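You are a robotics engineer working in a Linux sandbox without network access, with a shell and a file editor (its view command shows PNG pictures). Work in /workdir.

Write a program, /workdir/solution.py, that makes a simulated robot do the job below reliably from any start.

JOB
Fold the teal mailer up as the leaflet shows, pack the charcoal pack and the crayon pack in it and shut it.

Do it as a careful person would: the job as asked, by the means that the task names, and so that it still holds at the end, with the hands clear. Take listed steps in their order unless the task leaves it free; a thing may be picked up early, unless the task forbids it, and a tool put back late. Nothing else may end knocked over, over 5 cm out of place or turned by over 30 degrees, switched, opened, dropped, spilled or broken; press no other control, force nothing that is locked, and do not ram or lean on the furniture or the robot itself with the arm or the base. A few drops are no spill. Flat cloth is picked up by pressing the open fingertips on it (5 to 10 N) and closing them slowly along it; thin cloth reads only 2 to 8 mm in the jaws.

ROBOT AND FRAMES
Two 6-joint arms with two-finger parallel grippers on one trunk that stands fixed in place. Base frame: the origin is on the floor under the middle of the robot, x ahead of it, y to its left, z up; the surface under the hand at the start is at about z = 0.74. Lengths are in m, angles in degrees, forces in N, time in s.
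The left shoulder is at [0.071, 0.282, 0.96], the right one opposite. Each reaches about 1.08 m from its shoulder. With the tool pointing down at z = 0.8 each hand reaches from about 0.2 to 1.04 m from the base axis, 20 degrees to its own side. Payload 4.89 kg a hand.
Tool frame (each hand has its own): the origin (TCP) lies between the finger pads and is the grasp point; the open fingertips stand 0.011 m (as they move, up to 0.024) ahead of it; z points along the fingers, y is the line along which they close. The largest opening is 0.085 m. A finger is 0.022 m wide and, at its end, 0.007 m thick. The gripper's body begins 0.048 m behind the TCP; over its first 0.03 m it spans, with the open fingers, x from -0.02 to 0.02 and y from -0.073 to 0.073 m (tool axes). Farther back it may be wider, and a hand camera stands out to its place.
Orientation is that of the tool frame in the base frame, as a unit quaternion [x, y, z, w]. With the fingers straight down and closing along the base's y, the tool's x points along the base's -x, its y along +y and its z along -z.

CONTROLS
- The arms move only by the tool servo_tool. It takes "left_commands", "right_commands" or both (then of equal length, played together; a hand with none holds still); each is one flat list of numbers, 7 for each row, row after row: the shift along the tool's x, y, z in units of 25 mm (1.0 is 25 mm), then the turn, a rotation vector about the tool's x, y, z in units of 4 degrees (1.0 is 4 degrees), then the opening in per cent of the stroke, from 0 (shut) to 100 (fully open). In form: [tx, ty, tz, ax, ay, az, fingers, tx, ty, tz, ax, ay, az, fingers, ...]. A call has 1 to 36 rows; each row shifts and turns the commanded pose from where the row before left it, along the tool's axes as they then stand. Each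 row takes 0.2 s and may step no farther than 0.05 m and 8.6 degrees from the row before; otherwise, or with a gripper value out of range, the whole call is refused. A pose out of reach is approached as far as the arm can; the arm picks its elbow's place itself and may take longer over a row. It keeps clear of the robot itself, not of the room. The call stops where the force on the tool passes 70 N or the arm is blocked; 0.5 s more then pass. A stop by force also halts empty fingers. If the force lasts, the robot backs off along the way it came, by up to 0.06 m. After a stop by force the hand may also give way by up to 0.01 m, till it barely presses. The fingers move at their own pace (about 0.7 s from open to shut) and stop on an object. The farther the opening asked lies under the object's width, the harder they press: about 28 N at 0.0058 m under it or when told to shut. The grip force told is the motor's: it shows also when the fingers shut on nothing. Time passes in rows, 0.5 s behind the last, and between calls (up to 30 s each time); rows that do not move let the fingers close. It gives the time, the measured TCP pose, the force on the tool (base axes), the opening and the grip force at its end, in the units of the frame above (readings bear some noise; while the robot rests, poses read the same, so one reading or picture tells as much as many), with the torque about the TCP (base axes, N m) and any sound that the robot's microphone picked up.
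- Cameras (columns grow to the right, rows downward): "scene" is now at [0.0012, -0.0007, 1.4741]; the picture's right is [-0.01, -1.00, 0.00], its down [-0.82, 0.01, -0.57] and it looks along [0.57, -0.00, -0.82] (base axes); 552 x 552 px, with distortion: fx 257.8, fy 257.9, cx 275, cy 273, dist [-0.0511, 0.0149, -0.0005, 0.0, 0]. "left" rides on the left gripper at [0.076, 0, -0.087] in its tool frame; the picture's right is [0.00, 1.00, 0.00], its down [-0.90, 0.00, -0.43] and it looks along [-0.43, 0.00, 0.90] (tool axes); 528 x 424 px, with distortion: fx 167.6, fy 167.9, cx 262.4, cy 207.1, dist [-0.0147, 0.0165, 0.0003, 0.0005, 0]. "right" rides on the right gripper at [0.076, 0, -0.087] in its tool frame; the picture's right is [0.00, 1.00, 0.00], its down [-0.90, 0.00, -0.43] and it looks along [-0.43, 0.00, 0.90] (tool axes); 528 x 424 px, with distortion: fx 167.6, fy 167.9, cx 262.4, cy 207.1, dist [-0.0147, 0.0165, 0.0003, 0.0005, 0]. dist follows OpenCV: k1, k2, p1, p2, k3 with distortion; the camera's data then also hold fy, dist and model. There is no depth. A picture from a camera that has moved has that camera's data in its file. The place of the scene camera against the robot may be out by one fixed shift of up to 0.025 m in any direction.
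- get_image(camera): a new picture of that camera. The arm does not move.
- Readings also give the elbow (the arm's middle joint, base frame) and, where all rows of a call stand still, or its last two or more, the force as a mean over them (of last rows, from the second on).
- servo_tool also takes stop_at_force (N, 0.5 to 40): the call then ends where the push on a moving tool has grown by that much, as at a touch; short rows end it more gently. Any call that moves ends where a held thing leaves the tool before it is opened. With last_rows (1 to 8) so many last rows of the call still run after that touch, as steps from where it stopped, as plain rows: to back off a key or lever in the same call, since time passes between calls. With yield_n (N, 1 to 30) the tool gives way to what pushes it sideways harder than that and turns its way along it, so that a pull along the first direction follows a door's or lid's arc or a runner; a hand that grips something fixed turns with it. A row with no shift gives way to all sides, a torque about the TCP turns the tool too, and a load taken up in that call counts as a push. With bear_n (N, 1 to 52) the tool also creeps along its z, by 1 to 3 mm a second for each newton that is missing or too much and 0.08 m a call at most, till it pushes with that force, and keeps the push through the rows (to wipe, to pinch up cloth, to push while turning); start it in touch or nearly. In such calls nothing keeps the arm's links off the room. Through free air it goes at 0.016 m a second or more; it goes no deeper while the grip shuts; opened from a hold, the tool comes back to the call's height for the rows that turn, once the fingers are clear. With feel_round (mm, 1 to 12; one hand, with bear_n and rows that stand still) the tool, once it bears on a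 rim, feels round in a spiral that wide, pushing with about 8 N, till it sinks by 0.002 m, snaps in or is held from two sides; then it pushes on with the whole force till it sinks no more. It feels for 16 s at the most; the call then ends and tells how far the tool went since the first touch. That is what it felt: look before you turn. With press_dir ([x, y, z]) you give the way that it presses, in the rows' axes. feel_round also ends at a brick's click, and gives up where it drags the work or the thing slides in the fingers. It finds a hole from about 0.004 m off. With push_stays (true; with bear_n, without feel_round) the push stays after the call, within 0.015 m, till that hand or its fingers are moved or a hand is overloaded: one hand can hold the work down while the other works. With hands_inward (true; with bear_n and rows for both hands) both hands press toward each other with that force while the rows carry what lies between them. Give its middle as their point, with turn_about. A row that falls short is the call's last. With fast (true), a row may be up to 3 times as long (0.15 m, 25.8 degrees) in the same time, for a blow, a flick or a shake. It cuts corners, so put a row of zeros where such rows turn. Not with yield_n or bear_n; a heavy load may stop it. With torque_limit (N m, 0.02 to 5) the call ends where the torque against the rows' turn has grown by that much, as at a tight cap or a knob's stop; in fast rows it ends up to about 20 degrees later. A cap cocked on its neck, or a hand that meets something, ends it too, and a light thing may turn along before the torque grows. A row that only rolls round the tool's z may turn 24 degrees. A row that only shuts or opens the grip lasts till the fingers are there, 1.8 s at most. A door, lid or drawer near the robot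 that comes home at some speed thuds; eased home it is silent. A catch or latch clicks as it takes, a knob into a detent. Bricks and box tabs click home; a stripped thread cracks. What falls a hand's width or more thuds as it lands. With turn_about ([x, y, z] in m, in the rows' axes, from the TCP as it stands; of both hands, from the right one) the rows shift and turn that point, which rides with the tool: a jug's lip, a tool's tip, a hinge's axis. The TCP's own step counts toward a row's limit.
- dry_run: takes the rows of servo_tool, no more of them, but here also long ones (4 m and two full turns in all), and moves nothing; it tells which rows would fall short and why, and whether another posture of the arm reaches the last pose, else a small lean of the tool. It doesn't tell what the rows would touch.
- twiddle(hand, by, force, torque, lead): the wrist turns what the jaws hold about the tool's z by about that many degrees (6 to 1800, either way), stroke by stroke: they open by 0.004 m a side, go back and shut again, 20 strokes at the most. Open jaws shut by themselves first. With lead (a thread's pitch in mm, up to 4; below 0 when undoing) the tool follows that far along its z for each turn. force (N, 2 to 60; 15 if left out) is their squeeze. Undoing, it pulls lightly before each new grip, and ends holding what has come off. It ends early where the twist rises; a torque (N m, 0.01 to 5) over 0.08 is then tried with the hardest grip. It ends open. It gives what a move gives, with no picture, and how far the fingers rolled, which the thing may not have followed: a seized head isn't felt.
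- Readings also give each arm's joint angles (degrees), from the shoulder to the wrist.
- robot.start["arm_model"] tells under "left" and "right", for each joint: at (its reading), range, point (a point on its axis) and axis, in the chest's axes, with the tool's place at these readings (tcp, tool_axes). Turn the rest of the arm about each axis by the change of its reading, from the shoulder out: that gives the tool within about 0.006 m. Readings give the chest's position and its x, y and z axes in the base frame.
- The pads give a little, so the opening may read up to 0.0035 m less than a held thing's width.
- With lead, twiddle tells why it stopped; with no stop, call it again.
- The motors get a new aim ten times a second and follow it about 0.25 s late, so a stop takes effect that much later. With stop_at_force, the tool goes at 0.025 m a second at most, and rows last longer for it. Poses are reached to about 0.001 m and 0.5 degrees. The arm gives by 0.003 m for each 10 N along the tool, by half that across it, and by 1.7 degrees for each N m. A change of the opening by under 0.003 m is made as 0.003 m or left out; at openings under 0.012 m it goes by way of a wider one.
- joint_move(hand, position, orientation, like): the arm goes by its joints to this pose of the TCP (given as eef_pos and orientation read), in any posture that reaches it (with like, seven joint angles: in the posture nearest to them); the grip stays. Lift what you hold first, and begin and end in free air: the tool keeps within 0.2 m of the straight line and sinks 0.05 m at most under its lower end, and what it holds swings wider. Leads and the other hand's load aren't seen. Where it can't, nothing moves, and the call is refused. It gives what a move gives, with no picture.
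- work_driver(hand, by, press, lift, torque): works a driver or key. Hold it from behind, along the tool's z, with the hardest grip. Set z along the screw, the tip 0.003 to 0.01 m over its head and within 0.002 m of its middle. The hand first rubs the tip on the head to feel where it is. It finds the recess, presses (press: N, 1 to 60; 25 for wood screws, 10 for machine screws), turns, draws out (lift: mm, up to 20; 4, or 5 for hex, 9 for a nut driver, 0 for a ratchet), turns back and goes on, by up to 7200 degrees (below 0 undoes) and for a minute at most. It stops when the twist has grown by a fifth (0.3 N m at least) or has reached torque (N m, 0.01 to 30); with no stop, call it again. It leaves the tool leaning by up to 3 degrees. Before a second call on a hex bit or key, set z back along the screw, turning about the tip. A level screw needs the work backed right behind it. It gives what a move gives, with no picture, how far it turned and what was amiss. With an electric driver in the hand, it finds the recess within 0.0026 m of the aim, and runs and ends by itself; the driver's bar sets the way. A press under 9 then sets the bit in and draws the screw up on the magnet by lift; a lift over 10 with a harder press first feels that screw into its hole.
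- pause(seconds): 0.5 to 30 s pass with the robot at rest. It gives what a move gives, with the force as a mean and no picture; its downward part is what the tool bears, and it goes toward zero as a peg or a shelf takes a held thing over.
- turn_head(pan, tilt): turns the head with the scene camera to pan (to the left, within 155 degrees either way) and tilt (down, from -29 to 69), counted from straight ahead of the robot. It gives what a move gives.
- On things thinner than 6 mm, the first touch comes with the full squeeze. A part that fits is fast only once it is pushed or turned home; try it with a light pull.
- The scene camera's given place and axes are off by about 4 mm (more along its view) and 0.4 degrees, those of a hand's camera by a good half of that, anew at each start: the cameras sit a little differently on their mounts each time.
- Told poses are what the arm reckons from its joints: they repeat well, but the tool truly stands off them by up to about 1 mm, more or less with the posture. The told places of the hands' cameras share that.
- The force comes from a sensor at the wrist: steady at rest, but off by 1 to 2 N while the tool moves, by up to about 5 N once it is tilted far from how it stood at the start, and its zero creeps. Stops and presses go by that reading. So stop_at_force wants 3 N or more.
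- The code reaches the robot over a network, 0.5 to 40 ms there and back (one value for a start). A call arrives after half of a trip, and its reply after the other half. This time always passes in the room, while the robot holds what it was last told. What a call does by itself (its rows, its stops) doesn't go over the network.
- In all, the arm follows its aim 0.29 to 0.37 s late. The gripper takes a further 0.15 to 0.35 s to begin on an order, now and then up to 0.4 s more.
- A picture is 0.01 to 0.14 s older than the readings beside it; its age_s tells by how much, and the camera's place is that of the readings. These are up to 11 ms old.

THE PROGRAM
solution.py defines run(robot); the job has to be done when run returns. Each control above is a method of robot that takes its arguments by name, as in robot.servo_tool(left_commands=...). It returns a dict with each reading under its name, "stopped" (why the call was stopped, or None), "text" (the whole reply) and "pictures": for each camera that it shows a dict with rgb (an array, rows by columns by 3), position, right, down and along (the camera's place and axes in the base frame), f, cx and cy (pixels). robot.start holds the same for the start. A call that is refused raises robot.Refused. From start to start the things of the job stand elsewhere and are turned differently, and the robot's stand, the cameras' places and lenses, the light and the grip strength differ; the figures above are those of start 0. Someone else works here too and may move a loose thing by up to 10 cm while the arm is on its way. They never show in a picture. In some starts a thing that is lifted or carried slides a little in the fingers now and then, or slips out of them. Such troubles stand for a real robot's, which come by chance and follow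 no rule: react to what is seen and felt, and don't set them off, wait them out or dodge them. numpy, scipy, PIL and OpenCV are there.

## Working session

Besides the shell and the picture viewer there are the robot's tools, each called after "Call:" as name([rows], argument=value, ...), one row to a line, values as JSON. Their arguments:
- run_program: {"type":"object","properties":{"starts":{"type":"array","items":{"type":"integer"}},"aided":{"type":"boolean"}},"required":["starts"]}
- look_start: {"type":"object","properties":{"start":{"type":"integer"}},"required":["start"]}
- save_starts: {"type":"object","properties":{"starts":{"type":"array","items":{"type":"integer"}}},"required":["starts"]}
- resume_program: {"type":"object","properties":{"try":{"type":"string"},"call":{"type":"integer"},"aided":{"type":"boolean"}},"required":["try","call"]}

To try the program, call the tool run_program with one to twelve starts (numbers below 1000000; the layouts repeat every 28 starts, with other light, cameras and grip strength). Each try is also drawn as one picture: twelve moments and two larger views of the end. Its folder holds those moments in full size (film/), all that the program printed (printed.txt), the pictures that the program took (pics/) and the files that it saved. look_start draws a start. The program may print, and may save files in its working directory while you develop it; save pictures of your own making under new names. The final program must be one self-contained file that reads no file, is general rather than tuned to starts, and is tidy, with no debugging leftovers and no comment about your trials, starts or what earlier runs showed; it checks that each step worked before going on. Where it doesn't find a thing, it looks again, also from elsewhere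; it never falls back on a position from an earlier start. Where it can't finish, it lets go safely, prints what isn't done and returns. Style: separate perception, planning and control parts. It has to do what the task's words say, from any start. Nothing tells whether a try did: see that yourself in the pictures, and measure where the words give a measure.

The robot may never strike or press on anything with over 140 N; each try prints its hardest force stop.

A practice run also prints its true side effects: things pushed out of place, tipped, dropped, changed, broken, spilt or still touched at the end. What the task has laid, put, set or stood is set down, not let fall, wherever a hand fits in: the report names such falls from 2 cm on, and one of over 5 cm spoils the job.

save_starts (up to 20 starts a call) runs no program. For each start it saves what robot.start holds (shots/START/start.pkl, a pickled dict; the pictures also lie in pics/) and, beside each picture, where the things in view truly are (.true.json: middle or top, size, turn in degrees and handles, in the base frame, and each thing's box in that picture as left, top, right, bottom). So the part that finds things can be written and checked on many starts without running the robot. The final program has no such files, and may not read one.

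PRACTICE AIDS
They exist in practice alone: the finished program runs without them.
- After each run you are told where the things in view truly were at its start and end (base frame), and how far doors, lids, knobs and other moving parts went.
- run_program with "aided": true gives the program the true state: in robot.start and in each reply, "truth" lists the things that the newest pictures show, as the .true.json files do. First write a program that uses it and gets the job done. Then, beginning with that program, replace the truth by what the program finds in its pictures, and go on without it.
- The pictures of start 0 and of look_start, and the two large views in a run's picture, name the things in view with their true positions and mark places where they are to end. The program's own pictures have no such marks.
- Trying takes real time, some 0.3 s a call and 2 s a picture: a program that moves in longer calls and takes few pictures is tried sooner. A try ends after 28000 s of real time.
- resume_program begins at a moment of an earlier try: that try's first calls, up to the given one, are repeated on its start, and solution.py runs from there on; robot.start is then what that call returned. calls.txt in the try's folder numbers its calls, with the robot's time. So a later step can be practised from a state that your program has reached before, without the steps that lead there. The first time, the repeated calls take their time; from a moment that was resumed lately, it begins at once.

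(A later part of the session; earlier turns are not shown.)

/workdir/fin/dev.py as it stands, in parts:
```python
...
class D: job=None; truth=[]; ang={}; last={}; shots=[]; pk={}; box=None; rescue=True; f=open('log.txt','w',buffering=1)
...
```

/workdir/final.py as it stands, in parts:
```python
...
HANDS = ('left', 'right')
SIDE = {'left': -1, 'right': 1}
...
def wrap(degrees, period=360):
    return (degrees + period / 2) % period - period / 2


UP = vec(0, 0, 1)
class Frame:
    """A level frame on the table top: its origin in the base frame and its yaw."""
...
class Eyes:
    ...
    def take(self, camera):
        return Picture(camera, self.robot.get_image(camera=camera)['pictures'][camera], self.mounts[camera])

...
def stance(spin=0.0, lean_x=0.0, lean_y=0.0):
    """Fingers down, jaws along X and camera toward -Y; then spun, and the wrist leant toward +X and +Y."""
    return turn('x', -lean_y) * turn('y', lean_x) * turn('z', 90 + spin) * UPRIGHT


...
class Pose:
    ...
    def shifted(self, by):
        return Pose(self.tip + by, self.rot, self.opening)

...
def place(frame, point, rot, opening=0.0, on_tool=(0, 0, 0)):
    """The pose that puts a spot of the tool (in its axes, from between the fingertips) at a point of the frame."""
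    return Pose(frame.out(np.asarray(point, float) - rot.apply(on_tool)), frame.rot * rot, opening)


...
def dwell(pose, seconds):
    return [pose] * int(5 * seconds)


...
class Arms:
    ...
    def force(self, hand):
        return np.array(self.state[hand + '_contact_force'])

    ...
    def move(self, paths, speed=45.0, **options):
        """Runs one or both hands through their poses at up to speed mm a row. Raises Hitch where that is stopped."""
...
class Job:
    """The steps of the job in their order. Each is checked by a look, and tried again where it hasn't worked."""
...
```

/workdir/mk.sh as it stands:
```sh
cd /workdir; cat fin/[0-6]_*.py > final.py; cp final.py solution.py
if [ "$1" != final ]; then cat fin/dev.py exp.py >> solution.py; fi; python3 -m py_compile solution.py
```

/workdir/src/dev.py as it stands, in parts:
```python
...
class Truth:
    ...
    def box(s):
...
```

```bash
cd /workdir && sed -n '106,400p' runs/048_start0/log.txt | sed 's/; the commanded pose is now the measured one//; s/<fold_flap//; s/<raise_back_wall//' | cut -c1-170
```

```text
97 162s raise_back_wall:10 L[-30 15 27]F1w0 |[-1.9 -2. 0.8] tilt7   
98 163s raise_back_wall:10 L[-30 15 8]F3w0 BW=6 L=4 |[-1.9 -2.2 0.8] tilt1   
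99 165s raise_back_wall:10 L[-30 15 5]F36w0 |[-1.9 -2.2 0.8]   
100 166s raise_back_wall:10 L[-30 15 5]F38w0 |[-1.9 -2.2 0.8]   
101 172s raise_back_wall:12 R[ 62 197 126]F5w0 BW=45 L=2 |[-1.8 -2.3 0.7]   
102 173s raise_back_wall:14 L[-31 13 25]F1w0 |[-2.3 -3.4 0.4]   
103 175s raise_back_wall:15 L[-156 0 30]F1w0 |[-2.3 -3.5 0.8]   
104 177s raise_back_wall:15 L[-157 1 9]F2w0 |[-2.6 -4.4 0.4]   
105 178s raise_back_wall:15 L[-157 1 3]F31w0 |[-2.3 -4.4 0.4]   
106 179s raise_back_wall:15 L[-157 1 3]F40w0 |[-2.3 -4.4 0.4]   
107 185s raise_back_wall:16 R[62 22 45]F4w0 BW=130 |[-2.3 -4.4 0.5]   
108 189s raise_back_wall:18 R[61 25 23]F25w0 BW=146 LBE=-20 RBE=-20 |[-2.3 -4.4 0.5]   
109 193s raise_back_wall:19 R[61 25 19]F25w0 BW=151 LBE=-36 RBE=-36 |[-2.3 -4.4 0.5]   
110 194s raise_back_wall:20 R[62 23 27]F3w0 BW=144 LBE=-25 RBE=-25 |[-2.5 -4.4 0.4]   
111 200s raise_back_wall:22 R[190 126 205]F5w0 BW=87 LBE=-15 RBE=-15 |[-2.6 -4.4 0.4]   
112 201s raise_back_wall:25 L[-157 -1 60]F1w0 |[-2.6 -4.4 0.4]   
113 205s raise_back_wall:26 L[-169 56 219]F1w0 R[171 55 220]F1w0 |[-2.6 -4.4 0.5]   
114 206s look:3 R[171 55 220]F0w0 |[-2.6 -4.4 0.5]   
  SEE 115 right [204  59] BW=88 err[0.7 0.6 0. ] 
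116 209s raise_front_wall:7 L[-41 20 67]F2w0 R[ 70 -141 20]F2w0 |[-0.6 -0.6 -0. ]   
117 210s raise_front_wall:8 L[-40 20 29]F1w0 |[-0.6 -0.6 -0. ]   
118 212s raise_front_wall:8 L[-40 20 8]F1w0 |[-0.6 -0.6 -0. ]   
119 213s raise_front_wall:8 L[-40 21 4]F34w0 |[-0.6 -0.6 -0. ]   
120 214s raise_front_wall:8 L[-40 21 4]F39w0 |[-0.6 -0.6 -0. ]   
121 217s raise_front_wall:9 R[ 70 -123 -32]F2w0 |[-0.6 -0.6 -0. ]   
122 225s raise_front_wall:10 R[ 70 -21 43]F5w0 FW=137 LFE=-5 RFE=-5 |[-0.6 -0.6 -0. ]   
123 228s raise_front_wall:10 R[ 70 -21 43]F5w0 |[-0.6 -0.6 -0. ]   
124 232s raise_front_wall:11 R[ 69 -81 102]F1w0 FW=79 LFE=-1 RFE=-1 |[-0.6 -0.6 -0. ]   
125 233s raise_front_wall:13 L[-41 18 67]F2w0 |[-1.4 -1.6 -0. ]   
126 236s raise_front_wall:14 L[-170 56 219]F1w0 R[170 55 218]F0w0 |[-1.1 -2. 0.4]   
127 237s look:3 R[170 55 218]F1w0 |[-1.1 -2. 0.4]   
  SEE 128 right [229  17] FW=80 err[ 0.6  1.4 -0.3] 
129 241s steady:14 R[ 25 -63 80]F1w44 |[-0.8 -1. -0.2]   
130 244s steady:15 R[ 25 -63 30]F2w44 |[-0.8 -1. -0.2]   
131 246s steady:16 R[ 25 -55 30]F1w3 BW=82 FW=90 |[-0.4 -1.8 0.2]   
132 248s steady:22 R[28 41 30]F2w3 |[ 2.8 95. -0.7]   
133 250s steady:24 R[ 25 -55 29]F11w3 |[-0.8 -2. -0.1]   
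134 251s look:3<steady L[-171 56 218]F1w0 |[-1. -2. -0.1]   
  SEE 135 left [207  12]  err[-0.6  0.6  0.2] 
136 255s fold_flap:3 L[-166 89 21]F3w0 |[ 0.6 -0.6 -0.2]   
137 257s fold_flap:4 L[-121 89 11]F3w0 |[ 0.6 -0.6 -0.2]   
138 265s fold_flap:5 L[-75 30 19]F2w0 BW=78 LBE=146 |[ 0.6 -0.4 -0. ]   
139 266s fold_flap:5 L[-75 30 19]F2w0 |[ 0.6 -0.4 -0. ]   
140 269s fold_flap:7 L[-170 26 40]F1w0 LBE=84 |[ 0.6 0.2 -0. ]   
141 274s withdraw:2 L[-171 56 218]F0w0 |[ 0.6 0.2 -0. ]   
142 274s look:3 L[-171 56 218]F1w0 |[ 0.6 0.2 -0. ]   
  SEE 143 left [217  18] LBE=85 err[-0.7  0.  -0.1] 
144 277s fold_flap:3 L[-166 -83 36]F1w0 |[ 0.7 -0. 0.1]   
145 278s fold_flap:4 L[-121 -82 24]F1w0 |[ 0.7 -0. 0.1]   
146 286s fold_flap:5 L[-77 -25 25]F2w0 LFE=151 |[ 0.9 0.4 -0.3]   
147 288s fold_flap:7 L[-168 -30 44]F1w0 LFE=86 |[ 0.9 0.4 -0.3]   
148 290s withdraw:2 L[-170 56 218]F1w0 |[ 0.9 0.4 -0.3]   
149 291s look:3 L[-171 56 217]F1w0 |[ 0.9 0.4 -0.3]   
  SEE 150 left [231  15] LFE=87 err[-0.4  0.3 -0.1] 
151 294s let_go:3<steady R[ 26 -62 104]F1w36 FW=79 |[ 0.4 -0.6 -0. ]   
152 297s withdraw:2<let_go R[170 56 220]F1w0 |[ 0.6 -0.5 0.3]   
153 298s look:3<steady L[-169 56 219]F1w0 |[ 0.6 -0.5 0.3]   
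  SEE 154 left [266  28]  err[-0.4  0.6 -0.3] 
155 301s steady:14 L[-25 -61 80]F1w44 |[ 0.2 -0.8 0. ]   
156 304s steady:15 L[-25 -62 30]F0w44 |[ 0.2 -0.8 0. ]   
157 306s steady:16 L[-24 -54 30]F1w3 FW=90 |[-0.2 0.2 -0.1]   
158 307s steady:24 L[-24 -54 30]F11w3 |[-0.2 0.2 -0.1]   
159 308s look:3<steady R[170 56 218]F0w0 |[-0.2 0.2 -0.1]   
  SEE 160 right [211   7]  err[1.3 0.3 0.1] 
161 313s fold_flap:3 R[167 89 19]F5w0 |[-0.9 -0.3 0. ]   
162 314s fold_flap:4 R[122 89 8]F4w0 |[-0.9 -0.1 -0.2]   
163 322s fold_flap:5 R[75 32 21]F4w0 RBE=146 |[-0.9 0.1 0. ]   
164 324s fold_flap:5 R[75 32 21]F4w0 |[-0.9 0.1 0. ]   
165 327s fold_flap:7 R[170 28 43]F5w0 RBE=84 |[-0.9 0.1 0. ]   
166 331s withdraw:2 R[170 56 218]F0w0 |[-0.9 0.1 0. ]   
167 332s look:3 R[170 56 218]F0w0 |[-0.9 0.1 0. ]   
  SEE 168 right [216   7] RBE=87 err[0.8 0.3 0. ] 
169 334s fold_flap:3 R[167 -82 35]F3w0 |[-0.8 -0.3 -0. ]   
170 336s fold_flap:4 R[122 -82 25]F3w0 |[-0.8 -0.3 -0. ]   
171 343s fold_flap:5 R[ 77 -26 25]F2w0 RFE=151 |[-1.2 0.7 0.5]   
172 346s fold_flap:7 R[168 -30 45]F3w0 RFE=86 |[-1.2 0.7 0.5]   
173 348s withdraw:2 R[170 56 218]F0w0 |[-1.2 0.7 0.5]   
174 348s look:3 R[170 56 218]F1w0 |[-1.2 0.7 0.5]   
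  SEE 175 right [235   5] RFE=88 err[ 0.6  0.5 -0. ] 
176 352s make_side:8 L[-30 -55 50]F0w3 R[262 -10 13]F5w0 FW=84 LOW=4 |[-2.6 -1.5 -0.4] tilt8   
177 353s make_side:10 R[217 -10 8]F4w0 |[-2.6 -1.5 -0.4] tilt8   
178 355s make_side:11 L[-25 -54 30]F2w3 R[219 -10 18]F3w0 FW=90 LOW=1 RIW=6 ROW=13 RWT=7 |[-0.6 0.1 0. ]   
179 356s make_side:12 L[-25 -54 30]F12w3 |[-0.6 0.1 0. ]   
180 360s make_side:13 R[112 -10 118]F2w0 RBE=88 RFE=89 ROW=85 |[-0.6 0.1 0. ]   
181 368s make_side:14 R[97 0 31]F6w16 RIW=110 ROW=89 RWT=59 |[-0.4 0.1 -0.1]   
182 369s make_side:15 R[96 5 27]F1w18 RIW=113 RWT=55 |[ 0.8 0.3 -0.3] stopped in row 3 (right hand): the held thing left the tool  
183 371s make_side:15 R[98 21 25]F3w16 RIW=119 |[0.4 1.3 0.2] stopped in row 4 (right hand): the held thing left the tool  
184 372s make_side:15 R[100 23 24]F3w16 |[0.4 1.3 0.2]   
185 374s make_side:20 R[100 24 23]F5w10 RIW=122 RWT=58 |[0.4 1.3 0.2]   
186 377s make_side:21 R[100 24 17]F43w9 BW=80 RIW=117 RWT=63 |[0.4 1.3 0.2]   
187 378s make_side:22 R[100 24 18]F4w9 |[0.4 1.3 0.2]   
188 379s make_side:20 R[102 18 20]F5w10 |[ 1.8 -0.9 -1.2] tilt2   
189 382s make_side:21 R[101 19 16]F43w9 RIW=110 RWT=70 |[ 1.4 -0.9 -1.1]   
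190 383s make_side:22 R[101 18 18]F4w10 RIW=112 RWT=68 |[ 1.2 -0.9 -1.1] tilt1   
191 384s make_side:20 R[99 29 20]F10w10 |[-1. 5.3 1.9] tilt2   
192 387s make_side:21 R[99 31 15]F40w10 RIW=102 RWT=79 |[-0.4 5.3 1.9]   
193 388s make_side:22 R[99 31 16]F10w10 BW=83 |[-0.4 5.3 1.9]  click, click 
194 390s make_side:25 R[100 -9 94]F3w30 BW=88 |[ 0.8 2.1 -0.1]   
195 392s withdraw:2<make_side R[170 56 218]F1w0 |[ 0.8 1.5 -0.1]   
196 393s look:3<make_side R[170 56 218]F1w0 |[ 0.8 1.5 -0.1]   
  SEE 197 right [122   4]  err[0.1 1.1 0.1] RWT+11 RIW-11
198 396s let_go:3<steady L[-25 -60 104]F1w36 |[-0.2 -1.2 -0. ]   
199 399s withdraw:2<let_go L[-170 56 219]F1w0 |[-0.3 -0.8 -0.3]   
200 400s look:3<steady R[170 57 219]F1w0 |[-0.3 -0.8 -0.3]   
  SEE 201 right [168   6]  err[0.  0.4 0.3] RWT+11 RIW-11
202 403s steady:14<make_side R[ 24 -54 81]F1w44 |[ 0. -0.8 0. ]   
203 406s steady:15<make_side R[ 24 -55 31]F1w44 |[ 0. -0.8 0. ]   
204 409s steady:16<make_side R[ 24 -54 31]F1w3 |[ 0. -0.8 0. ]   
205 410s steady:24<make_side R[ 23 -54 31]F13w3 |[ 0. -0.8 0. ]   
206 411s look:3<steady L[-170 57 219]F1w0 |[ 0. -0.8 0. ]   
  SEE 207 left [178  13]  err[-0.7  1.4  0.1] RWT+11 RIW-11
208 414s make_side:8 R[ 29 -54 50]F1w3 L[-261 -10 13]F2w0 |[ 3.8 -0.7 -0.2] tilt5   
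209 416s make_side:10 L[-216 -10 8]F2w0 |[ 3.8 -0.7 -0.2] tilt5   
210 417s make_side:11 R[ 25 -54 31]F3w3 L[-218 -10 18]F2w0 LIW=6 LOW=13 LWT=7 |[ 1.4 -0.5 0.1]   
211 419s make_side:12 R[ 25 -54 30]F12w3 |[ 1.4 -0.5 0.1]   
212 423s make_side:13 L[-111 -11 118]F2w0 LFE=89 LOW=85 |[ 1.4 -0.5 0.1]   
213 431s make_side:14 L[-94 0 34]F16w19 LBE=89 LIW=64 LOW=89 LWT=98 |[1.2 0.3 0.3]   
214 432s make_side:15 L[-93 18 34]F31w22 |[ 0.8 5.5 -2.7]   
215 434s make_side:20 L[-93 18 33]F33w21 |[ 0.8 5.7 -2.9]   
216 437s make_side:21 L[-92 22 25]F59w24 LIW=68 LWT=94 |[ 0.8 5.7 -2.9]   
217 438s make_side:22 L[-94 22 26]F10w19 LIW=87 LWT=81 |[ 0.6 6.5 -2.1] stopped in row 1 (left hand): the force on the tool passed its limit at 73 N (the readings are fro
218 442s back_off:7 L[-94 -5 109]F2w31 LIW=99 |[-1.6 5.4 -0.8]   
219 445s withdraw:2<back_off L[-167 57 218]F1w0 |[-1.5 5.5 -1. ]  click, click 
220 448s make_side:8 R[ 30 -54 54]F1w3 L[-260 -9 13]F2w0 |[ 3.8 -0.5 0.2] tilt5   
221 450s make_side:10 L[-216 -9 8]F2w0 |[ 3.8 -0.5 0.2] tilt5   
222 451s make_side:11 R[ 25 -54 31]F2w3 L[-218 -9 19]F1w0 |[ 1.2 -0.7 -0.1]   
223 452s make_side:12 R[ 24 -54 30]F11w3 |[ 0.8 -0.3 -0.2]   
224 456s make_side:13 L[-110 -10 118]F1w0 |[ 0.8 -0.3 -0.2]   
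225 464s make_side:14 L[-97 0 28]F1w16 |[ 1.6 -0.3 -0.2]   
226 465s make_side:15 L[-100 24 24]F2w16 |[ 1.6 0.3 -0.2]   
227 467s make_side:20 L[-99 24 24]F5w10 |[ 0.8 -0.3 -0.2]   
228 470s make_side:21 L[-99 23 14]F34w10 LIW=86 LWT=95 |[ 0.8 -0.3 -0.2]   
229 471s make_side:22 L[-99 23 16]F6w10 |[ 0.6 0.5 -0.5] tilt1   
230 472s make_side:20 L[-101 17 21]F6w10 |[-0.8 -1.4 0.7] tilt2   
231 475s make_side:21 L[-100 17 14]F32w10 |[-0.2 -1.5 0.6]   
232 476s make_side:22 L[-100 17 17]F6w10 |[-0. -0.5 0.1] tilt2   
233 477s make_side:20 L[-99 30 21]F7w10 |[ 0.6 3.1 -1.3] tilt2   
234 480s make_side:21 L[-99 31 14]F35w10 |[ 0.4 2.7 -1.2]   
235 481s make_side:22 L[-99 31 17]F5w10 |[ 0.4 2.5 -1. ] tilt1   
236 483s make_side:25 L[-100 -10 94]F1w30 |[-0.2 0.5 -0.5] tilt1   
237 485s withdraw:2<make_side L[-170 56 218]F1w0 |[-0. 0.5 -0.5] tilt1   
238 486s look:3<make_side L[-170 56 219]F1w0 |[-0. 0.5 -0.5] tilt1   
  SEE 239 left [90  3] LOW=90 LWT=90 LIW=90 err[-0.2  1.2  0.2] RWT+11 RIW-12
240 489s make_side:17 L[-90 -10 95]F2w49 |[ 0.4 -1.2 -0.1] tilt1   
241 493s make_side:18 L[-90 24 23]F1w49 |[ 0.6 -1.4 0.1] tilt1   
242 495s make_side:20 L[-100 24 21]F3w10 |[ 0.4 -2. 0.1] tilt1   
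243 498s make_side:21 L[-100 23 14]F37w10 |[ 0.4 -2. 0.1]   
244 498s make_side:22 L[-100 23 16]F6w10 |[ 0.2 -1.2 -0.2] tilt1   
245 500s make_side:20 L[-101 17 20]F6w10 |[-0.2 -3.2 0.9] tilt2   
246 503s make_side:21 L[-101 16 14]F35w10 |[-0.2 -3.2 0.9]   
247 504s make_side:22 L[-101 17 16]F5w10 |[ 0. -2.4 0.7] tilt2   
248 505s make_side:20 L[-99 31 20]F8w10 |[ 0.8 0.8 -0.7] tilt2   
249 508s make_side:21 L[-99 31 14]F38w10 |[ 0.6 0.8 -0.7]   
250 509s make_side:22 L[-99 31 16]F6w10 |[ 0.6 0.8 -0.7] tilt1   
251 511s make_side:25 L[-100 -10 93]F2w30 |[ 0.2 -0.4 0. ] tilt1   
252 514s withdraw:2<make_side L[-169 57 217]F1w0 |[ 0.2 -1.2 -0.2]   
253 515s look:3<make_side L[-169 57 217]F1w0 |[ 0.4 -1.3 0. ]   
  SEE 254 left [90  3] LOW=91 LWT=90 LIW=90 err[-0.4  1.3 -0. ] RWT+12 RIW-12
255 518s make_side:17 L[-90 -10 94]F1w49 |[ 0.3 -1.2 -0.1]   
256 522s make_side:18 L[-90 24 21]F1w49 |[ 0.5 -1.2 -0.1]   
257 523s make_side:20 L[-100 24 20]F3w10 |[ 0.3 -1.4 0.1]   
258 526s make_side:21 L[-100 23 14]F39w10 |[ 0.3 -1.4 0.1]   
259 527s make_side:22 L[-100 23 16]F3w10 |[-0.1 -1.2 -0.2] tilt1   
260 528s make_side:20 L[-101 18 19]F3w10 |[-0.5 -3.2 1. ] tilt2   
261 531s make_side:21 L[-101 17 14]F38w10 |[-0.3 -3.2 0.9]   
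262 532s make_side:22 L[-101 16 16]F2w10 |[-0.3 -3.2 0.9] tilt1   
263 534s make_side:20 L[-99 30 19]F6w10 |[ 0.5 0.6 -1. ] tilt1   
264 537s make_side:21 L[-99 31 14]F41w10 |[ 0.5 0.6 -1. ]   
265 538s make_side:22 L[-99 31 15]F6w10 |[ 0.5 0.6 -1. ]   
266 539s make_side:25 L[-100 -9 92]F2w30 |[-0.1 -1.2 -0.2]   
267 542s withdraw:2<make_side L[-170 56 216]F2w0 |[-0.1 -1.2 -0.2]   
268 543s look:3<make_side L[-170 56 216]F2w0 |[-0.1 -1.2 -0.2]   
  SEE 269 left [91  2] LOW=90 LWT=90 LIW=90 err[-0.2  1.4  0.2] RWT+12 RIW-12 RESCUED
270 546s let_go:3<leave R[ 26 -58 104]F1w36 |[0. 0. 0.]   
271 549s withdraw:2<let_go R[169 56 219]F1w0 |[ 0.1 -0. 0. ]   
272 550s leave:6 L[-290 58 237]F1w0 R[289 57 240]F0w0 |[ 0.1 -0. 0. ]   
mounts {'scene': array([ 5.6, -2.2, -4.8,  0.2,  0.7, -0.2]), 'left': array([ 0.4, -1.9, -1.4,  0.1, -0.1, -0.1]), 'right': array([ 0.5,  2.9, -5.3, -0.1, -0.1,  0. ])}
angles {'RIW': 102, 'RWT': 77, 'RFE': 90, 'ROW': 90, 'LIW': 86, 'LW': 0, 'LBE': 90, 'LWT': 93, 'RBE': 90, 'LOW': 90, 'FW': 90, 'RW': 0, 'BW': 90, 'L': 0, 'LFE': 90, 'T': 
```

```bash
cd /workdir && grep -n "^def " steps.py; grep -n -A32 "^def side\b\|^def side(" steps.py | cut -c1-240; grep -l "bear_n" runs/0[0-2]*/solution.py 2>/dev/null | head -3; ls runs/048_start0 runs/048_start0/film | head -40
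```

```text
3:def hold(a,hand,f,point,rot,n=40,T=None):
11:def unhold(a,hand,up=25):
13:def position(a,T,behind,X=100,Y=20,up=25):
25:def crease(a,T,hand,n=28,rows=30):
29:def back(a,T):
47:def front(a,T):
60:def ears(a,T,hand,walls=(88,88)):
73:def side_under(a,T,hand,goal):
83:def side_roll(a,T,hand):
93:def roll_pose(f,s,d,r,xo):
97:def dwell(a,hand,seconds):
99:def grip_pose(fr,hand,z=30,y=-54,op=0,x=25,roll=0,lean=5):
105:def pinch(a,T,hand,f,lean=8,out=5):
109:def unpinch(a,hand,f):
112:def back_ear(a,T,hand,f,th=86,top=152):
123:def front_ear(a,T,hand,f,top=152):
133:def side_up(a,T,hand,f):
149:def side_lock(a,T,hand,f):
156:def wing(a,T,hand,f,top=160):
168:def tuck_pose(f,hand,phi,theta,op=0,r=20):
171:def tuck(a,T,hand,f):
180:def lid_pose(f,hand,L,theta=None,a=30,b=30,lean=0,op=85):
190:def shut(a,T,hand,f,rest=-27):
runs/005_start0/solution.py
runs/007_start0/solution.py
runs/008_start0/solution.py
runs/048_start0:
calls.txt
film
film.png
log.txt
pics
printed.txt
shots.pkl
solution.py

runs/048_start0/film:
00_0s.png
01_17s.png
02_48s.png
03_72s.png
04_97s.png
05_123s.png
06_166s.png
07_212s.png
08_269s.png
09_343s.png
10_456s.png
11_550s.png
```

View /workdir/runs/048_start0/film.png

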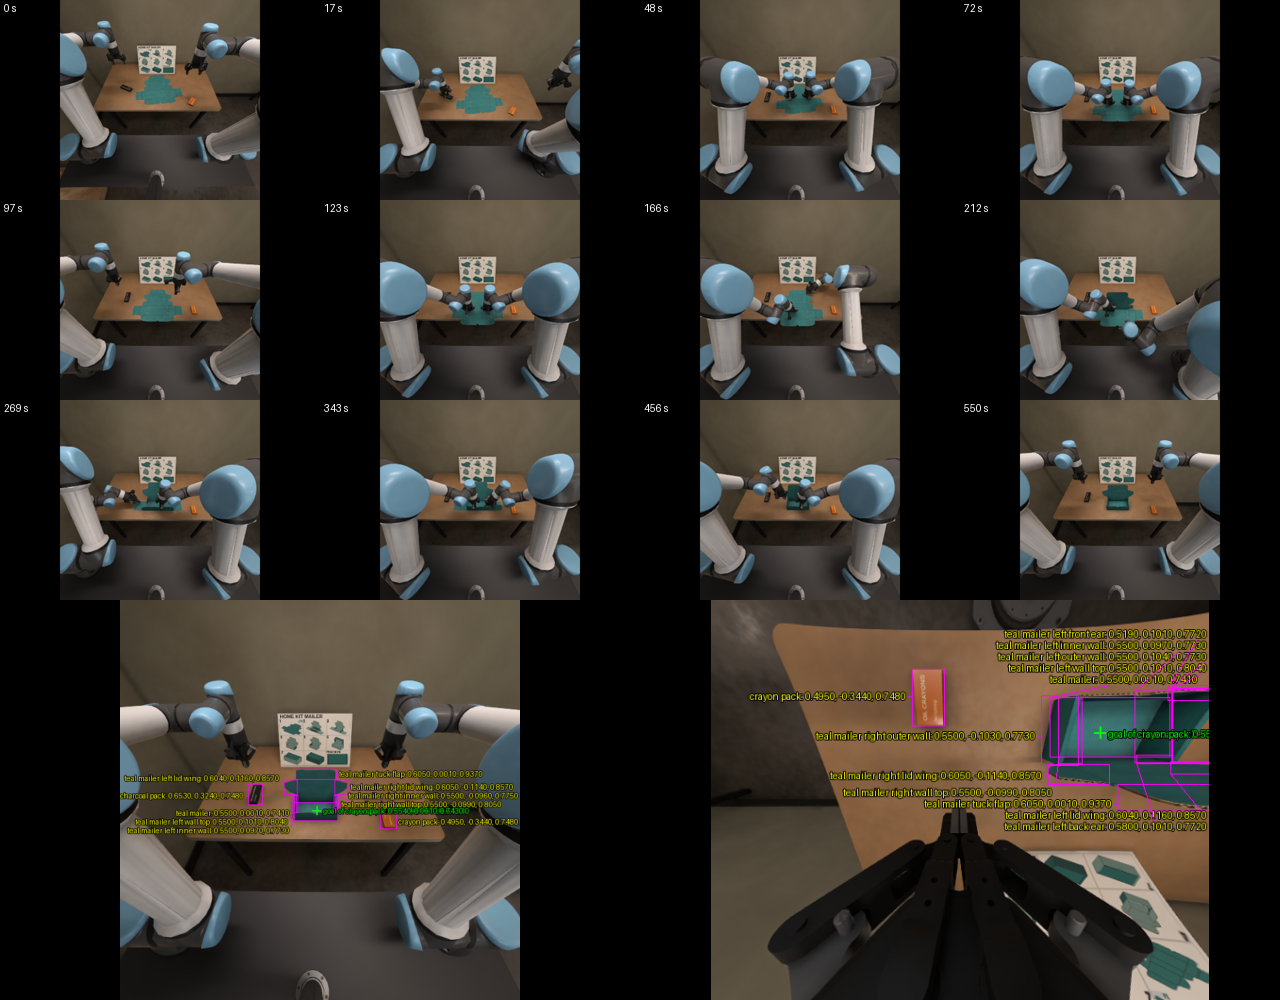

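```bash
cd /workdir && sed -n '13,24p;93,96p;133,155p' steps.py | cut -c1-260; grep -n "^3[0-9] \|^30\b" runs/048_start0/calls.txt | cut -c1-200 | head -5; cat runs/048_start0/printed.txt | head
```

```text
def position(a,T,behind,X=100,Y=20,up=25):
    goal=Frame([EDGE+behind,0,740],-90)
    for k in range(2):
        f=T.box()
        if np.linalg.norm(goal.origin-f.origin)<3 and abs(goal.yaw-f.yaw)<1: break
        def at(fr,z): return {h:place(fr,(SIDE[h]*X,Y,z),stance()) for h in HANDS}
        a.move(**{h:[at(f,up)[h],at(f,3.5)[h]] for h in HANDS})
        n=int(np.linalg.norm(goal.origin-f.origin)/8)+2
        fr=[Frame(f.origin+(goal.origin-f.origin)*i/n,f.yaw+(goal.yaw-f.yaw)*i/n) for i in range(n+1)]
        fr=[fr[0]]*4+fr+[fr[-1]]
        a.move(**{h:[at(x,3.5)[h] for x in fr] for h in HANDS},bear_n=12)
        a.move(**at(goal,up)); print(goal.into(T.box().origin),T.f.yaw,a.heard)
def roll_pose(f,s,d,r,xo):
    inner=Flap((s*96.6,0,66),(s,0,0),(0,0,1)); R=stance()
    pad=s*f.into(inner.touch(f,d,r,R,0,s).tip)[0]
    return inner.touch(f,d,r,R,xo-pad,s)
def side_up(a,T,hand,f):
    s=SIDE[hand]; other=HANDS[s<0]; out=f.rot.apply([s,0,0])
    p=place(f,(s*216,-10,8),stance(0,s*45))
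    a.move(**{other:[grip_pose(f,other,31),grip_pose(f,other,33,roll=6)],hand:[p.shifted(out*50+[0,0,60]),p.shifted(out*45+[0,0,5])]},speed=20); T.log('lifted','both')
    for n in ('left inner wall','right inner wall'):
        if n in T.things(): print(n,f.into(1000*np.array(T.things()[n]['centre'])))
    a.go(hand,p,speed=15); T.log('under',hand)
    chain=Flap((s*103.3,-10,1.5),(s,0,0),(0,0,1))
    c=lambda d,r=116,**k:chain.touch(f,d,r,stance(0,s*np.interp(d,[30,100],[45,15])),**k)
    a.move(**{other:[grip_pose(f,other,30)],hand:[c(12)]},speed=10); T.log('down','both')
    a.go(hand,[c(d) for d in (20,30,45)],speed=15); T.log('45',hand)
    a.go(hand,[c(d) for d in (60,75)],speed=15); T.log('75',hand)
    a.go(hand,[c(d) for d in (90,90)],speed=15); T.log('90',hand)
    inner=Flap((s*96,0,67),(s,0,0),(0,0,1))
    for d,r,lean,op in ((100,52,15,0),(115,52,12,0),(130,50,10,20),(150,48,5,45),(170,46,0,65),(190,44,0,70)):
        a.go(hand,[inner.touch(f,d,r,stance(0,s*lean),op,s)]*2,speed=8); T.log(d,hand)
def side_lock(a,T,hand,f):
    s=SIDE[hand]
    a.go(hand,[roll_pose(f,s,d,r,xo) for d,r,xo in ((205,42,115),(220,40,110),(235,40,107),(245,40,105.5),(255,40,105),(262,40,105)) for k in range(2)],speed=8); T.log(262,hand)
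    R=stance(0,0,-38)
    a.go(hand,[place(f,(s*100,24,24),R,15.5)]+[place(f,(s*100,24,22),R,8)]*3); T.log('lean','both')
    a.go(hand,[place(f,(s*100,24,0),R,8)]*4,speed=3); T.log('press',hand)
    a.go(hand,[place(f,(s*100,24,18),R,8),place(f,(s*100,24,20),R,30)]+[place(f,(s*100,24,20),R,30)]*2+[place(f,(s*100,-10,95),R,30)]); T.log('up','both')
30:30 50.0 s servo_tool
31:31 54.2 s servo_tool
32:32 57.7 s servo_tool
33:33 59.4 s servo_tool
34:34 62.9 s servo_tool
the blank is not squared up yet (stopped in row 17 (right hand): the force on the tool passed its limit at 70 N (the readings are from after the stop); the commanded pose is now the measured one); backing off
the left side wall is not locked yet (stopped in row 1 (left hand): the force on the tool passed its limit at 73 N (the readings are from after the stop); the commanded pose is now the measured one); backing off
Not done: the left side wall is not locked.
```

```bash
cd /workdir && for r in 035 036 037; do echo == $r; grep -n "IW\|WT\|click" runs/${r}_start0/printed.txt | cut -c1-250 | tail -24; done
```

```text
== 035
1:155s 0 L[-23.8 -53.5  29.8][ 3.7 -0.  -0.2] R[99.  -0.1 27.6][-5.  -0.3  2.4] BW=81 FW=90 LBE=-15 RFE=90 RIW=106 ROW=90 RWT=70 |[0. 0.] 0.0  
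2:159s lean L[-23.9 -53.   30.1][0.8 0.4 0. ] R[100.   24.2  25.9][-0.5 -1.8  1.6] RIW=113 RWT=66 |[0. 1.] 0.0  
7:163s 12 R[99.6 23.8 16.7][ 1.2 -4.3 13.3] RIW=109 RWT=70 |[0. 1.] 0.0  
9:164s 9 R[99.6 23.6 15.7][-1.  -4.  17.9] RIW=105 RWT=75 |[0. 1.] 0.0  
11:166s 6 R[99.5 23.4 15. ][-0.4 -4.  24.6] BW=83 RIW=99 RWT=80 |[0. 1.] 0.0  heard: click, click
12:[0.19, 0.85, 0.12] {'heard'} ['heard: click, click']
13:167s 3 R[99.5 23.3 14.1][ 0.1 -3.9 29.6] RIW=95 RWT=85 |[0. 1.] 0.0  
15:168s 0 R[99.5 23.1 13.6][-0.2 -3.9 35.5] RIW=92 RWT=89 |[0. 1.] 0.0  
17:170s squeeze R[99.6 23.4 13.5][-1.  -3.  34.8] BW=87 RIW=90 RWT=91 |[0. 1.] 0.0  
19:173s ease R[99.3 23.7 13.3][-0.  -3.1 35. ] RIW=87 RWT=93 |[0. 1.] 0.0  
== 036
1:179s off BW=88 FW=90 RFE=90 RIW=87 ROW=90 RWT=92 |[-1. -1.] 0.0  
19:227s down L[-218.7   -9.9   18. ][-2.6 -0.1 -0.1] R[ 25.1 -53.7  30. ][-0.1  0.1  1. ] LIW=6 LOW=13 |[-0.2  0. ] 0.0  
24:235s 115 L[-82.1  -0.1 115.3][-3.2 -0.3 -0.4] LIW=13 |[-0.2  0. ] 0.0  
27:239s 170 L[-87.8   0.2  77.8][ 0.3 -0.2  1.8] LIW=11 |[-0.2  0. ] 0.0  
29:245s 262 L[-95.9   0.5  30. ][ 3.8 -2.3  7.9] LIW=66 LOW=89 |[-0.2  0. ] 0.0  
30:249s lean L[-99.3  23.5  24.7][ 1.4 -1.6  1.5] R[ 24.3 -51.2  30.1][-1.5  0.9 -0.4] LIW=108 |[-0.2  3. ] -1.0  
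== 037
1:249s 0 L[-99.7  21.1  24.5][ 1.4 -1.6  1.5] BW=89 FW=90 LBE=90 LFE=90 LIW=108 LOW=90 RFE=90 RIW=87 ROW=90 RWT=92 |[-0.5  0.5] -1.0  
13:258s 8 L[-100.1   24.3   19.2][ 0.1 -3.2 -1.1] LIW=110 |[-0.5  1.5] -1.0  
15:260s 12 L[-100.3   24.3   17.2][-0.7 -2.  10.5] LIW=104 |[-0.5  0.5] -1.0  
17:261s 6 L[-100.2   24.2   16. ][-1.2 -2.9 23.5] LIW=98 |[-0.5  0.5] -1.0  heard: click, click
19:263s 0 L[-100.    24.4   14.9][-2.4 -5.4 36.1] LIW=89 |[-0.5  0.5] -1.0  
```

```bash
cd /workdir && grep -l "position(a" runs/0[0-4]*/solution.py | while read f; do d=$(dirname $f); echo $d $(grep -m3 '^\[' $d/printed.txt | cut -c1-70); done | head -12; cat runs/048_start21/log.txt | grep -A1 "slide:4" | grep -v "^--" | cut -c1-130; cat runs/048_start0/pics/*.json 2>/dev/null | head -0; ls runs/048_start0/pics | head -3
```

```text
runs/017_start0 [0.2 8.8 0. ] -90.21747579836654 [0. 0.2 0. ] -89.78169559442318
runs/018_start0
runs/019_start0 [0.4 7. 0. ] -89.5 [0. 1. 0.] -90.0 [0.688, 0.001, 0.806]
runs/020_start0 [0. 9. 0.] -90.0 [0. 2. 0.] -90.0 [0.693, 0.001, 0.794]
runs/021_start0 [-2. 42. 0.] -90.0 [-2. 42. 0.] -90.0
runs/022_start0
runs/023_start0 [ 0. 12. 0.] -90.0 [-0.2 2.8 0. ] -89.66757924624758 [0.659, 0.002, 0.795]
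runs/024_start0
runs/025_start0 [0.3 4.3 0. ] -89.0 [0.3 1. 0. ] -90.0
runs/026_start0
runs/027_start0
runs/028_start0
29 48s slide:4<square_up L[ 70 -31 3]F1w0 R[-72 62 3]F1w0 |[1.8 0. 0.1]   
30 52s slide:5<square_up L[-34 -51 2]F13w0 R[-175 43 3]F14w0 |[-69.1 -21.1 -0.9]   
35 59s slide:4<square_up L[ 29 -65 4]F1w0 R[-30 94 3]F1w0 |[2.1 1.4 0.2]   
36 65s slide:5<square_up L[88 49 2]F14w0 R[-81 39 3]F10w0 |[ 2. 1. 26.8]   
41 72s slide:4<square_up L[ 1 -70 3]F1w0 R[-1 99 4]F1w0 |[ 3.3 -1.1 0.2]   
42 78s slide:5<square_up L[104 0 2]F14w0 R[-43 88 3]F12w0 |[10.1 2.7 15.8]   
47 84s slide:4<square_up L[-17 -68 4]F0w0 R[17 99 3]F1w0 |[ 2.4 -1.8 0.1]   
48 89s slide:5<square_up L[ 92 -28 2]F14w0 R[-16 103 3]F14w0 |[14.5 4.4 12.7]   
53 96s slide:4<square_up L[-60 -45 4]F1w0 R[60 76 5]F1w0 |[ 0.4 -1.7 0.4]   
54 103s slide:5<square_up L[106 -0 2]F13w0 R[-17 116 3]F13w0 |[23.3 18.5 34.6]   
59 110s slide:4<square_up L[-75 -26 3]F1w0 R[76 56 3]F1w0 |[ 2.9 -2.7 -0.3]   
60 115s slide:5<square_up L[ 33 -67 2]F12w0 R[ 52 102 3]F14w0 |[26.3 1.5 22.8]   
65 122s slide:4<square_up L[-81 -11 4]F1w0 R[82 41 3]F1w0 |[-1.2 -1. -0.1]   
66 126s slide:5<square_up L[-34 -58 2]F15w0 R[74 73 3]F13w0 |[12.5 -5.2 11.9]   
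000_left.json
000_left.png
000_right.json
```

```bash
cd /workdir && cat > exp.py <<'E'

def run(robot):
    j=Job(robot); a=j.arms; j.eyes.take('scene'); j.box=D.box
    def trial(tag,pt,n,step,move,rot,op=0,lean=0,spin=0):
        f=D.box.frame; j.box=D.box; cnt=int(max(np.hypot(*move)/step,abs(rot)*np.pi/180*np.hypot(*pt)/step))+1
        fr=[Frame(f.origin+np.r_[move,0]*k/cnt,f.yaw+rot*k/cnt) for k in range(cnt+1)]
        P={h:[place(x,(SIDE[h]*pt[0],pt[1],3.5),stance(spin,SIDE[h]*lean),op) for x in fr] for h in HANDS}
        a.move({h:[p[0].shifted(40*UP),p[0].shifted(10*UP)] for h,p in P.items()}); a.move({h:p[0] for h,p in P.items()},5.)
        a.move({h:dwell(p[0],.8)+p+p[-1:] for h,p in P.items()},bear_n=n); F=[a.force(h) for h in HANDS]
        a.move({h:p[-1].shifted(40*UP) for h,p in P.items()}); g=D.box.frame
        print(tag,pt,n,step,op,lean,'asked',move,rot,'got',(g.origin-f.origin)[:2],round(wrap(g.yaw-f.yaw),1),F)
    s=1
    for pt,n,step,op,lean in (((85,15),12,10,0,0),((85,15),4,10,0,0),((85,15),25,10,0,0),((85,15),12,25,0,0),((100,20),12,10,0,0),((135,0),12,10,0,0),((204,0),12,10,0,0),((204,0),5,10,0,0),((204,0),5,25,0,0),((170,0),8,10,0,0),((170,0),8,10,50,0),((204,0),8,10,0,20)):
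        try: trial('T',pt,n,step,(60*s,0),0,op,lean); s=-s
        except Hitch as h: print(h)
    for pt,n,step in (((135,0),8,12),((204,0),8,12),((204,0),4,12),((170,0),8,12)):
        trial('R',pt,n,step,(0,0),-15*s); s=-s
E
bash mk.sh
```

```text
(no output)
```

Call:
run_program(starts=[0], aided=true)

```text
start 0: the program ran to its end; ended at 98 s after 62 calls; force stops 3, the hardest at 70 N; side effects: none; picture: runs/049_start0/film.png
truly, at the start (base frame, m): teal mailer middle [0.58, -0.016, 0.741], turned -84.0 degrees; charcoal pack middle [0.652, 0.329, 0.748], turned 64.0 degrees; teal mailer inside top [0.584, -0.016, 0.743], turned -84.0 degrees; crayon pack middle [0.484, -0.329, 0.748], turned 147.0 degrees; teal mailer right inner wall middle [0.602, -0.219, 0.741], turned to 0.0 degrees (shut 90.0, open 0.0); teal mailer right wall top middle [0.598, -0.185, 0.741], turned to 0.0 degrees (shut 90.0, open 0.0); teal mailer right front ear middle [0.51, -0.148, 0.741], turned to -0.0 degrees (shut 90.0, open 0.0); teal mailer right outer wall middle [0.595, -0.15, 0.741], turned to -0.0 degrees (shut 90.0, open 0.0); teal mailer left inner wall middle [0.559, 0.187, 0.741], turned to 0.0 degrees (shut 90.0, open 0.0); teal mailer left lid wing middle [0.737, 0.116, 0.741], turned to 0.0 degrees (shut 90.0, open 0.0); teal mailer left back ear middle [0.651, 0.116, 0.741], turned to 0.0 degrees (shut 90.0, open 0.0); teal mailer left wall top middle [0.563, 0.153, 0.741], turned to 0.0 degrees (shut 90.0, open 0.0); teal mailer right back ear middle [0.677, -0.13, 0.741], turned to 0.0 degrees (shut 90.0, open 0.0); teal mailer left outer wall middle [0.566, 0.118, 0.741], turned to -0.0 degrees (shut 90.0, open 0.0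); teal mailer front wall middle [0.496, -0.025, 0.741], turned to 0.0 degrees (shut 90.0, open 0.0); teal mailer right lid wing middle [0.761, -0.113, 0.741], turned to 0.0 degrees (shut 90.0, open 0.0)
truly, at the end (base frame, m): teal mailer middle [0.613, -0.023, 0.742], turned -86.0 degrees; charcoal pack middle [0.652, 0.329, 0.748], turned 64.0 degrees; teal mailer inside top [0.617, -0.023, 0.743], turned -86.0 degrees; crayon pack middle [0.484, -0.329, 0.748], turned 147.0 degrees; teal mailer left wall top middle [0.601, 0.146, 0.741], turned to 0.0 degrees (shut 90.0, open 0.0); teal mailer right wall top middle [0.624, -0.193, 0.741], turned to -0.0 degrees (shut 90.0, open 0.0); teal mailer left outer wall middle [0.604, 0.111, 0.742], turned to -0.0 degrees (shut 90.0, open 0.0); teal mailer right inner wall middle [0.626, -0.227, 0.742], turned to 0.2 degrees (shut 90.0, open 0.0); teal mailer left inner wall middle [0.599, 0.18, 0.742], turned to 0.1 degrees (shut 90.0, open 0.0); teal mailer right outer wall middle [0.622, -0.158, 0.742], turned to -0.0 degrees (shut 90.0, open 0.0); teal mailer right front ear middle [0.537, -0.152, 0.742], turned to 0.6 degrees (shut 90.0, open 0.0); teal mailer left back ear middle [0.688, 0.106, 0.742], turned to 0.5 degrees (shut 90.0, open 0.0); teal mailer left front ear middle [0.52, 0.095, 0.742], turned to 0.5 degrees (shut 90.0, open 0.0); teal mailer right back ear middle [0.705, -0.141, 0.742], turned to 0.7 degrees (shut 90.0, open 0.0); teal mailer left lid wing middle [0.774, 0.103, 0.742], turned to 0.3 degrees (shut 90.0, open 0.0); teal mailer back wall middle [0.698, -0.017, 0.742], turned to -0.0 degrees (shut 90.0, open 0.0)
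truly, parts that move: teal mailer right inner wall turns from 90 (shut) to 0 (open) degrees: 0 at the start, -0.1 to 0.2 on the way, 0.2 at the end; teal mailer right wall top turns from 90 (shut) to 0 (open) degrees: 0 at the start, -0.2 to 0.6 on the way, -0 at the end; teal mailer right front ear turns from 90 (shut) to 0 (open) degrees: -0 at the start, -0 to 0.6 on the way, 0.6 at the end; teal mailer right outer wall turns from 90 (shut) to 0 (open) degrees: -0 at the start, -0 to 0.4 on the way, -0 at the end; teal mailer left inner wall turns from 90 (shut) to 0 (open) degrees: 0 at the start, -0.1 to 0.2 on the way, 0.1 at the end; teal mailer left lid wing turns from 90 (shut) to 0 (open) degrees: 0 at the start, 0 to 0.3 on the way, 0.3 at the end; teal mailer left back ear turns from 90 (shut) to 0 (open) degrees: 0 at the start, 0 to 0.5 on the way, 0.5 at the end; teal mailer left wall top turns from 90 (shut) to 0 (open) degrees: 0 at the start, -0.2 to 0.4 on the way, 0 at the end
stopped in row 9 (right hand): the force on the tool passed its limit at 70 N (the readings are from after the stop); the commanded pose is now the measured one
T (85, 15) 4 10 0 0 asked (60, 0) 0 got [19.   0.2] -1.0 [array([-2.9,  0.8,  5.7]), array([-2.4,  0.4,  4.2])]
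stopped in row 12 (left hand): the force on the tool passed its limit at 70 N (the readings are from after the stop); the commanded pose is now the measured one
T (85, 15) 12 25 0 0 asked (-60, 0) 0 got [-34.6   0. ] 0.0 [array([ 3.6, -0.6, 11.1]), array([ 5. , -1.1, 11.8])]
stopped in row 9 (left hand): the force on the tool passed its limit at 70 N (the readings are from after the stop); the commanded pose is now the measured one
T (135, 0) 12 10 0 0 asked (60, 0) 0 got [48.7 -0.7] -0.7 [array([-5.5, -0.4,  9.4]), array([-6.1, -0.6, 12.3])]
T (204, 0) 12 10 0 0 asked (-60, 0) 0 got [-44.1  -0.3] -0.0 [array([4.5, 1. , 9.5]), array([ 4.5, -0.6, 11.1])]
T (204, 0) 5 10 0 0 asked (60, 0) 0 got [25.7 -1.7] 1.5 [array([-2.9,  0.5,  6.1]), array([-2.3,  0. ,  5.5])]
T (204, 0) 5 25 0 0 asked (-60, 0) 0 got [-27.5   0.5] 0.1 [array([2. , 0.7, 4.1]), array([ 2.3, -0.1,  5.4])]
T (170, 0) 8 10 0 0 asked (60, 0) 0 got [46.2 -0.5] 0.3 [array([-5.2, -0.1,  9. ]), array([-3.4,  0.3,  6.4])]
T (170, 0) 8 10 50 0 asked (-60, 0) 0 got [-47.2  -1.3] -0.3 [array([3. , 0.8, 5.6]), array([ 2.5, -0.2,  8. ])]
T (204, 0) 8 10 0 20 asked (60, 0) 0 got [42.5 -0.4] 0.9 [array([-3.7,  2.7,  6. ]), array([-3.8,  0.8, 10.1])]
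R (135, 0) 8 12 0 0 asked (0, 0) 15 got [-0.1 -0.9] 9.1 [array([3.5, 0.1, 7.1]), array([-3.5, -0.2,  8.4])]
R (204, 0) 8 12 0 0 asked (0, 0) -15 got [ 1.1 -0.5] -10.1 [array([-3.7,  0.3,  8.4]), array([3.4, 1.1, 8.1])]
R (204, 0) 4 12 0 0 asked (0, 0) 15 got [-5.3 -2.9] 7.8 [array([1.2, 1.5, 3. ]), array([-1. , -0.8,  3.8])]
R (170, 0) 8 12 0 0 asked (0, 0) -15 got [0.6 1.4] -10.4 [array([-3.9,  0.9,  8.8]), array([ 4.6, -0.2, 10. ])]
```

```bash
cd /workdir
python3 - <<'E'
import json,glob,numpy as np
for n in range(28):
    TR=json.load(open(glob.glob(f'/workdir/shots/{n}/pics/*scene.true.json')[0])); TR=TR if isinstance(TR,list) else [v for v in TR.values() if isinstance(v,list)][0]
    T={t['name']:t for t in TR}
    print(n,*[(k[:4],int(T[k]['centre'][0]*1000),int(T[k]['centre'][1]*1000),int(T[k]['yaw'])) for k in ('teal mailer','charcoal pack','crayon pack') if k in T])
E
```

```text
0 ('teal', 580, -16, -84) ('char', 652, 329, 64) ('cray', 484, -329, 147)
1 ('teal', 692, 167, -157) ('char', 704, 512, -69) ('cray', 573, -203, -119)
2 ('teal', 624, 71, -57) ('char', 790, 397, 35) ('cray', 740, -225, 50)
3 ('teal', 518, 51, -111) ('char', 752, 331, 136) ('cray', 701, -296, -14)
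4 ('teal', 594, 39, -58) ('char', 676, 392, 90) ('cray', 793, -286, -63)
5 ('teal', 565, 88, -112) ('char', 514, 426, -49) ('cray', 541, -288, 161)
6 ('teal', 707, 2, -113) ('char', 747, 355, -131) ('cray', 665, -341, -179)
7 ('teal', 511, 14, -82) ('char', 752, 243, -69) ('cray', 649, -223, -169)
8 ('teal', 730, -7, -64) ('char', 785, 309, -27) ('cray', 863, -360, -56)
9 ('teal', 818, 61, 111) ('char', 746, 390, 9) ('cray', 913, -257, 63)
10 ('teal', 726, -94, -68) ('char', 848, 218, 162) ('cray', 874, -400, 12)
11 ('teal', 680, -49, -103) ('char', 691, 317, -9) ('cray', 765, -286, 45)
12 ('teal', 520, 43, -119) ('char', 532, 382, 74) ('cray', 482, -386, 139)
13 ('teal', 633, 57, -69) ('char', 717, 381, -179) ('cray', 709, -225, 26)
14 ('teal', 605, -9, -115) ('char', 634, 343, -69) ('cray', 575, -400, 12)
15 ('teal', 716, 149, 33) ('char', 735, 517, 54) ('cray', 566, -140, 112)
16 ('teal', 718, -78, -50) ('char', 832, 290, -98) ('cray', 830, -394, -130)
17 ('teal', 533, 107, -66) ('char', 512, 406, -151) ('cray', 628, -239, 77)
18 ('teal', 615, 31, -112) ('char', 705, 465, 55) ('cray', 568, -320, -132)
19 ('teal', 679, 125, -178) ('char', 628, 374, 52) ('cray', 544, -186, 58)
20 ('teal', 680, 152, -104) ('char', 786, 478, 3) ('cray', 780, -187, -111)
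21 ('teal', 687, 109, 124) ('char', 918, 248, 116) ('cray', 734, -278, 100)
22 ('teal', 628, 24, -19) ('char', 590, 372, -128) ('cray', 743, -231, 139)
23 ('teal', 767, 49, -143) ('char', 653, 440, 120) ('cray', 657, -245, 90)
24 ('teal', 686, 15, -86) ('char', 746, 404, 44) ('cray', 819, -168, 76)
25 ('teal', 556, 207, -99) ('char', 728, 503, -82) ('cray', 503, -148, 176)
26 ('teal', 557, -3, -113) ('char', 551, 402, 169) ('cray', 603, -279, -86)
27 ('teal', 718, -45, -135) ('char', 778, 258, 48) ('cray', 750, -347, 83)
```

```bash
cd /workdir && python3 - <<'E'
import pickle,cv2,numpy as np
S=pickle.load(open('runs/048_start9/shots.pkl','rb'))
im=[s['pic']['rgb'][60:360,60:500] for s in S if s['cam']=='scene']
print([s['n'] for s in S if s['cam']=='scene'])
cv2.imwrite('v/a.png',cv2.resize(np.hstack([im[0],im[4]]),None,fx=1.6,fy=1.6,interpolation=cv2.INTER_CUBIC)[...,::-1])
E
```

```text
[2, 5, 7, 9, 11]
```

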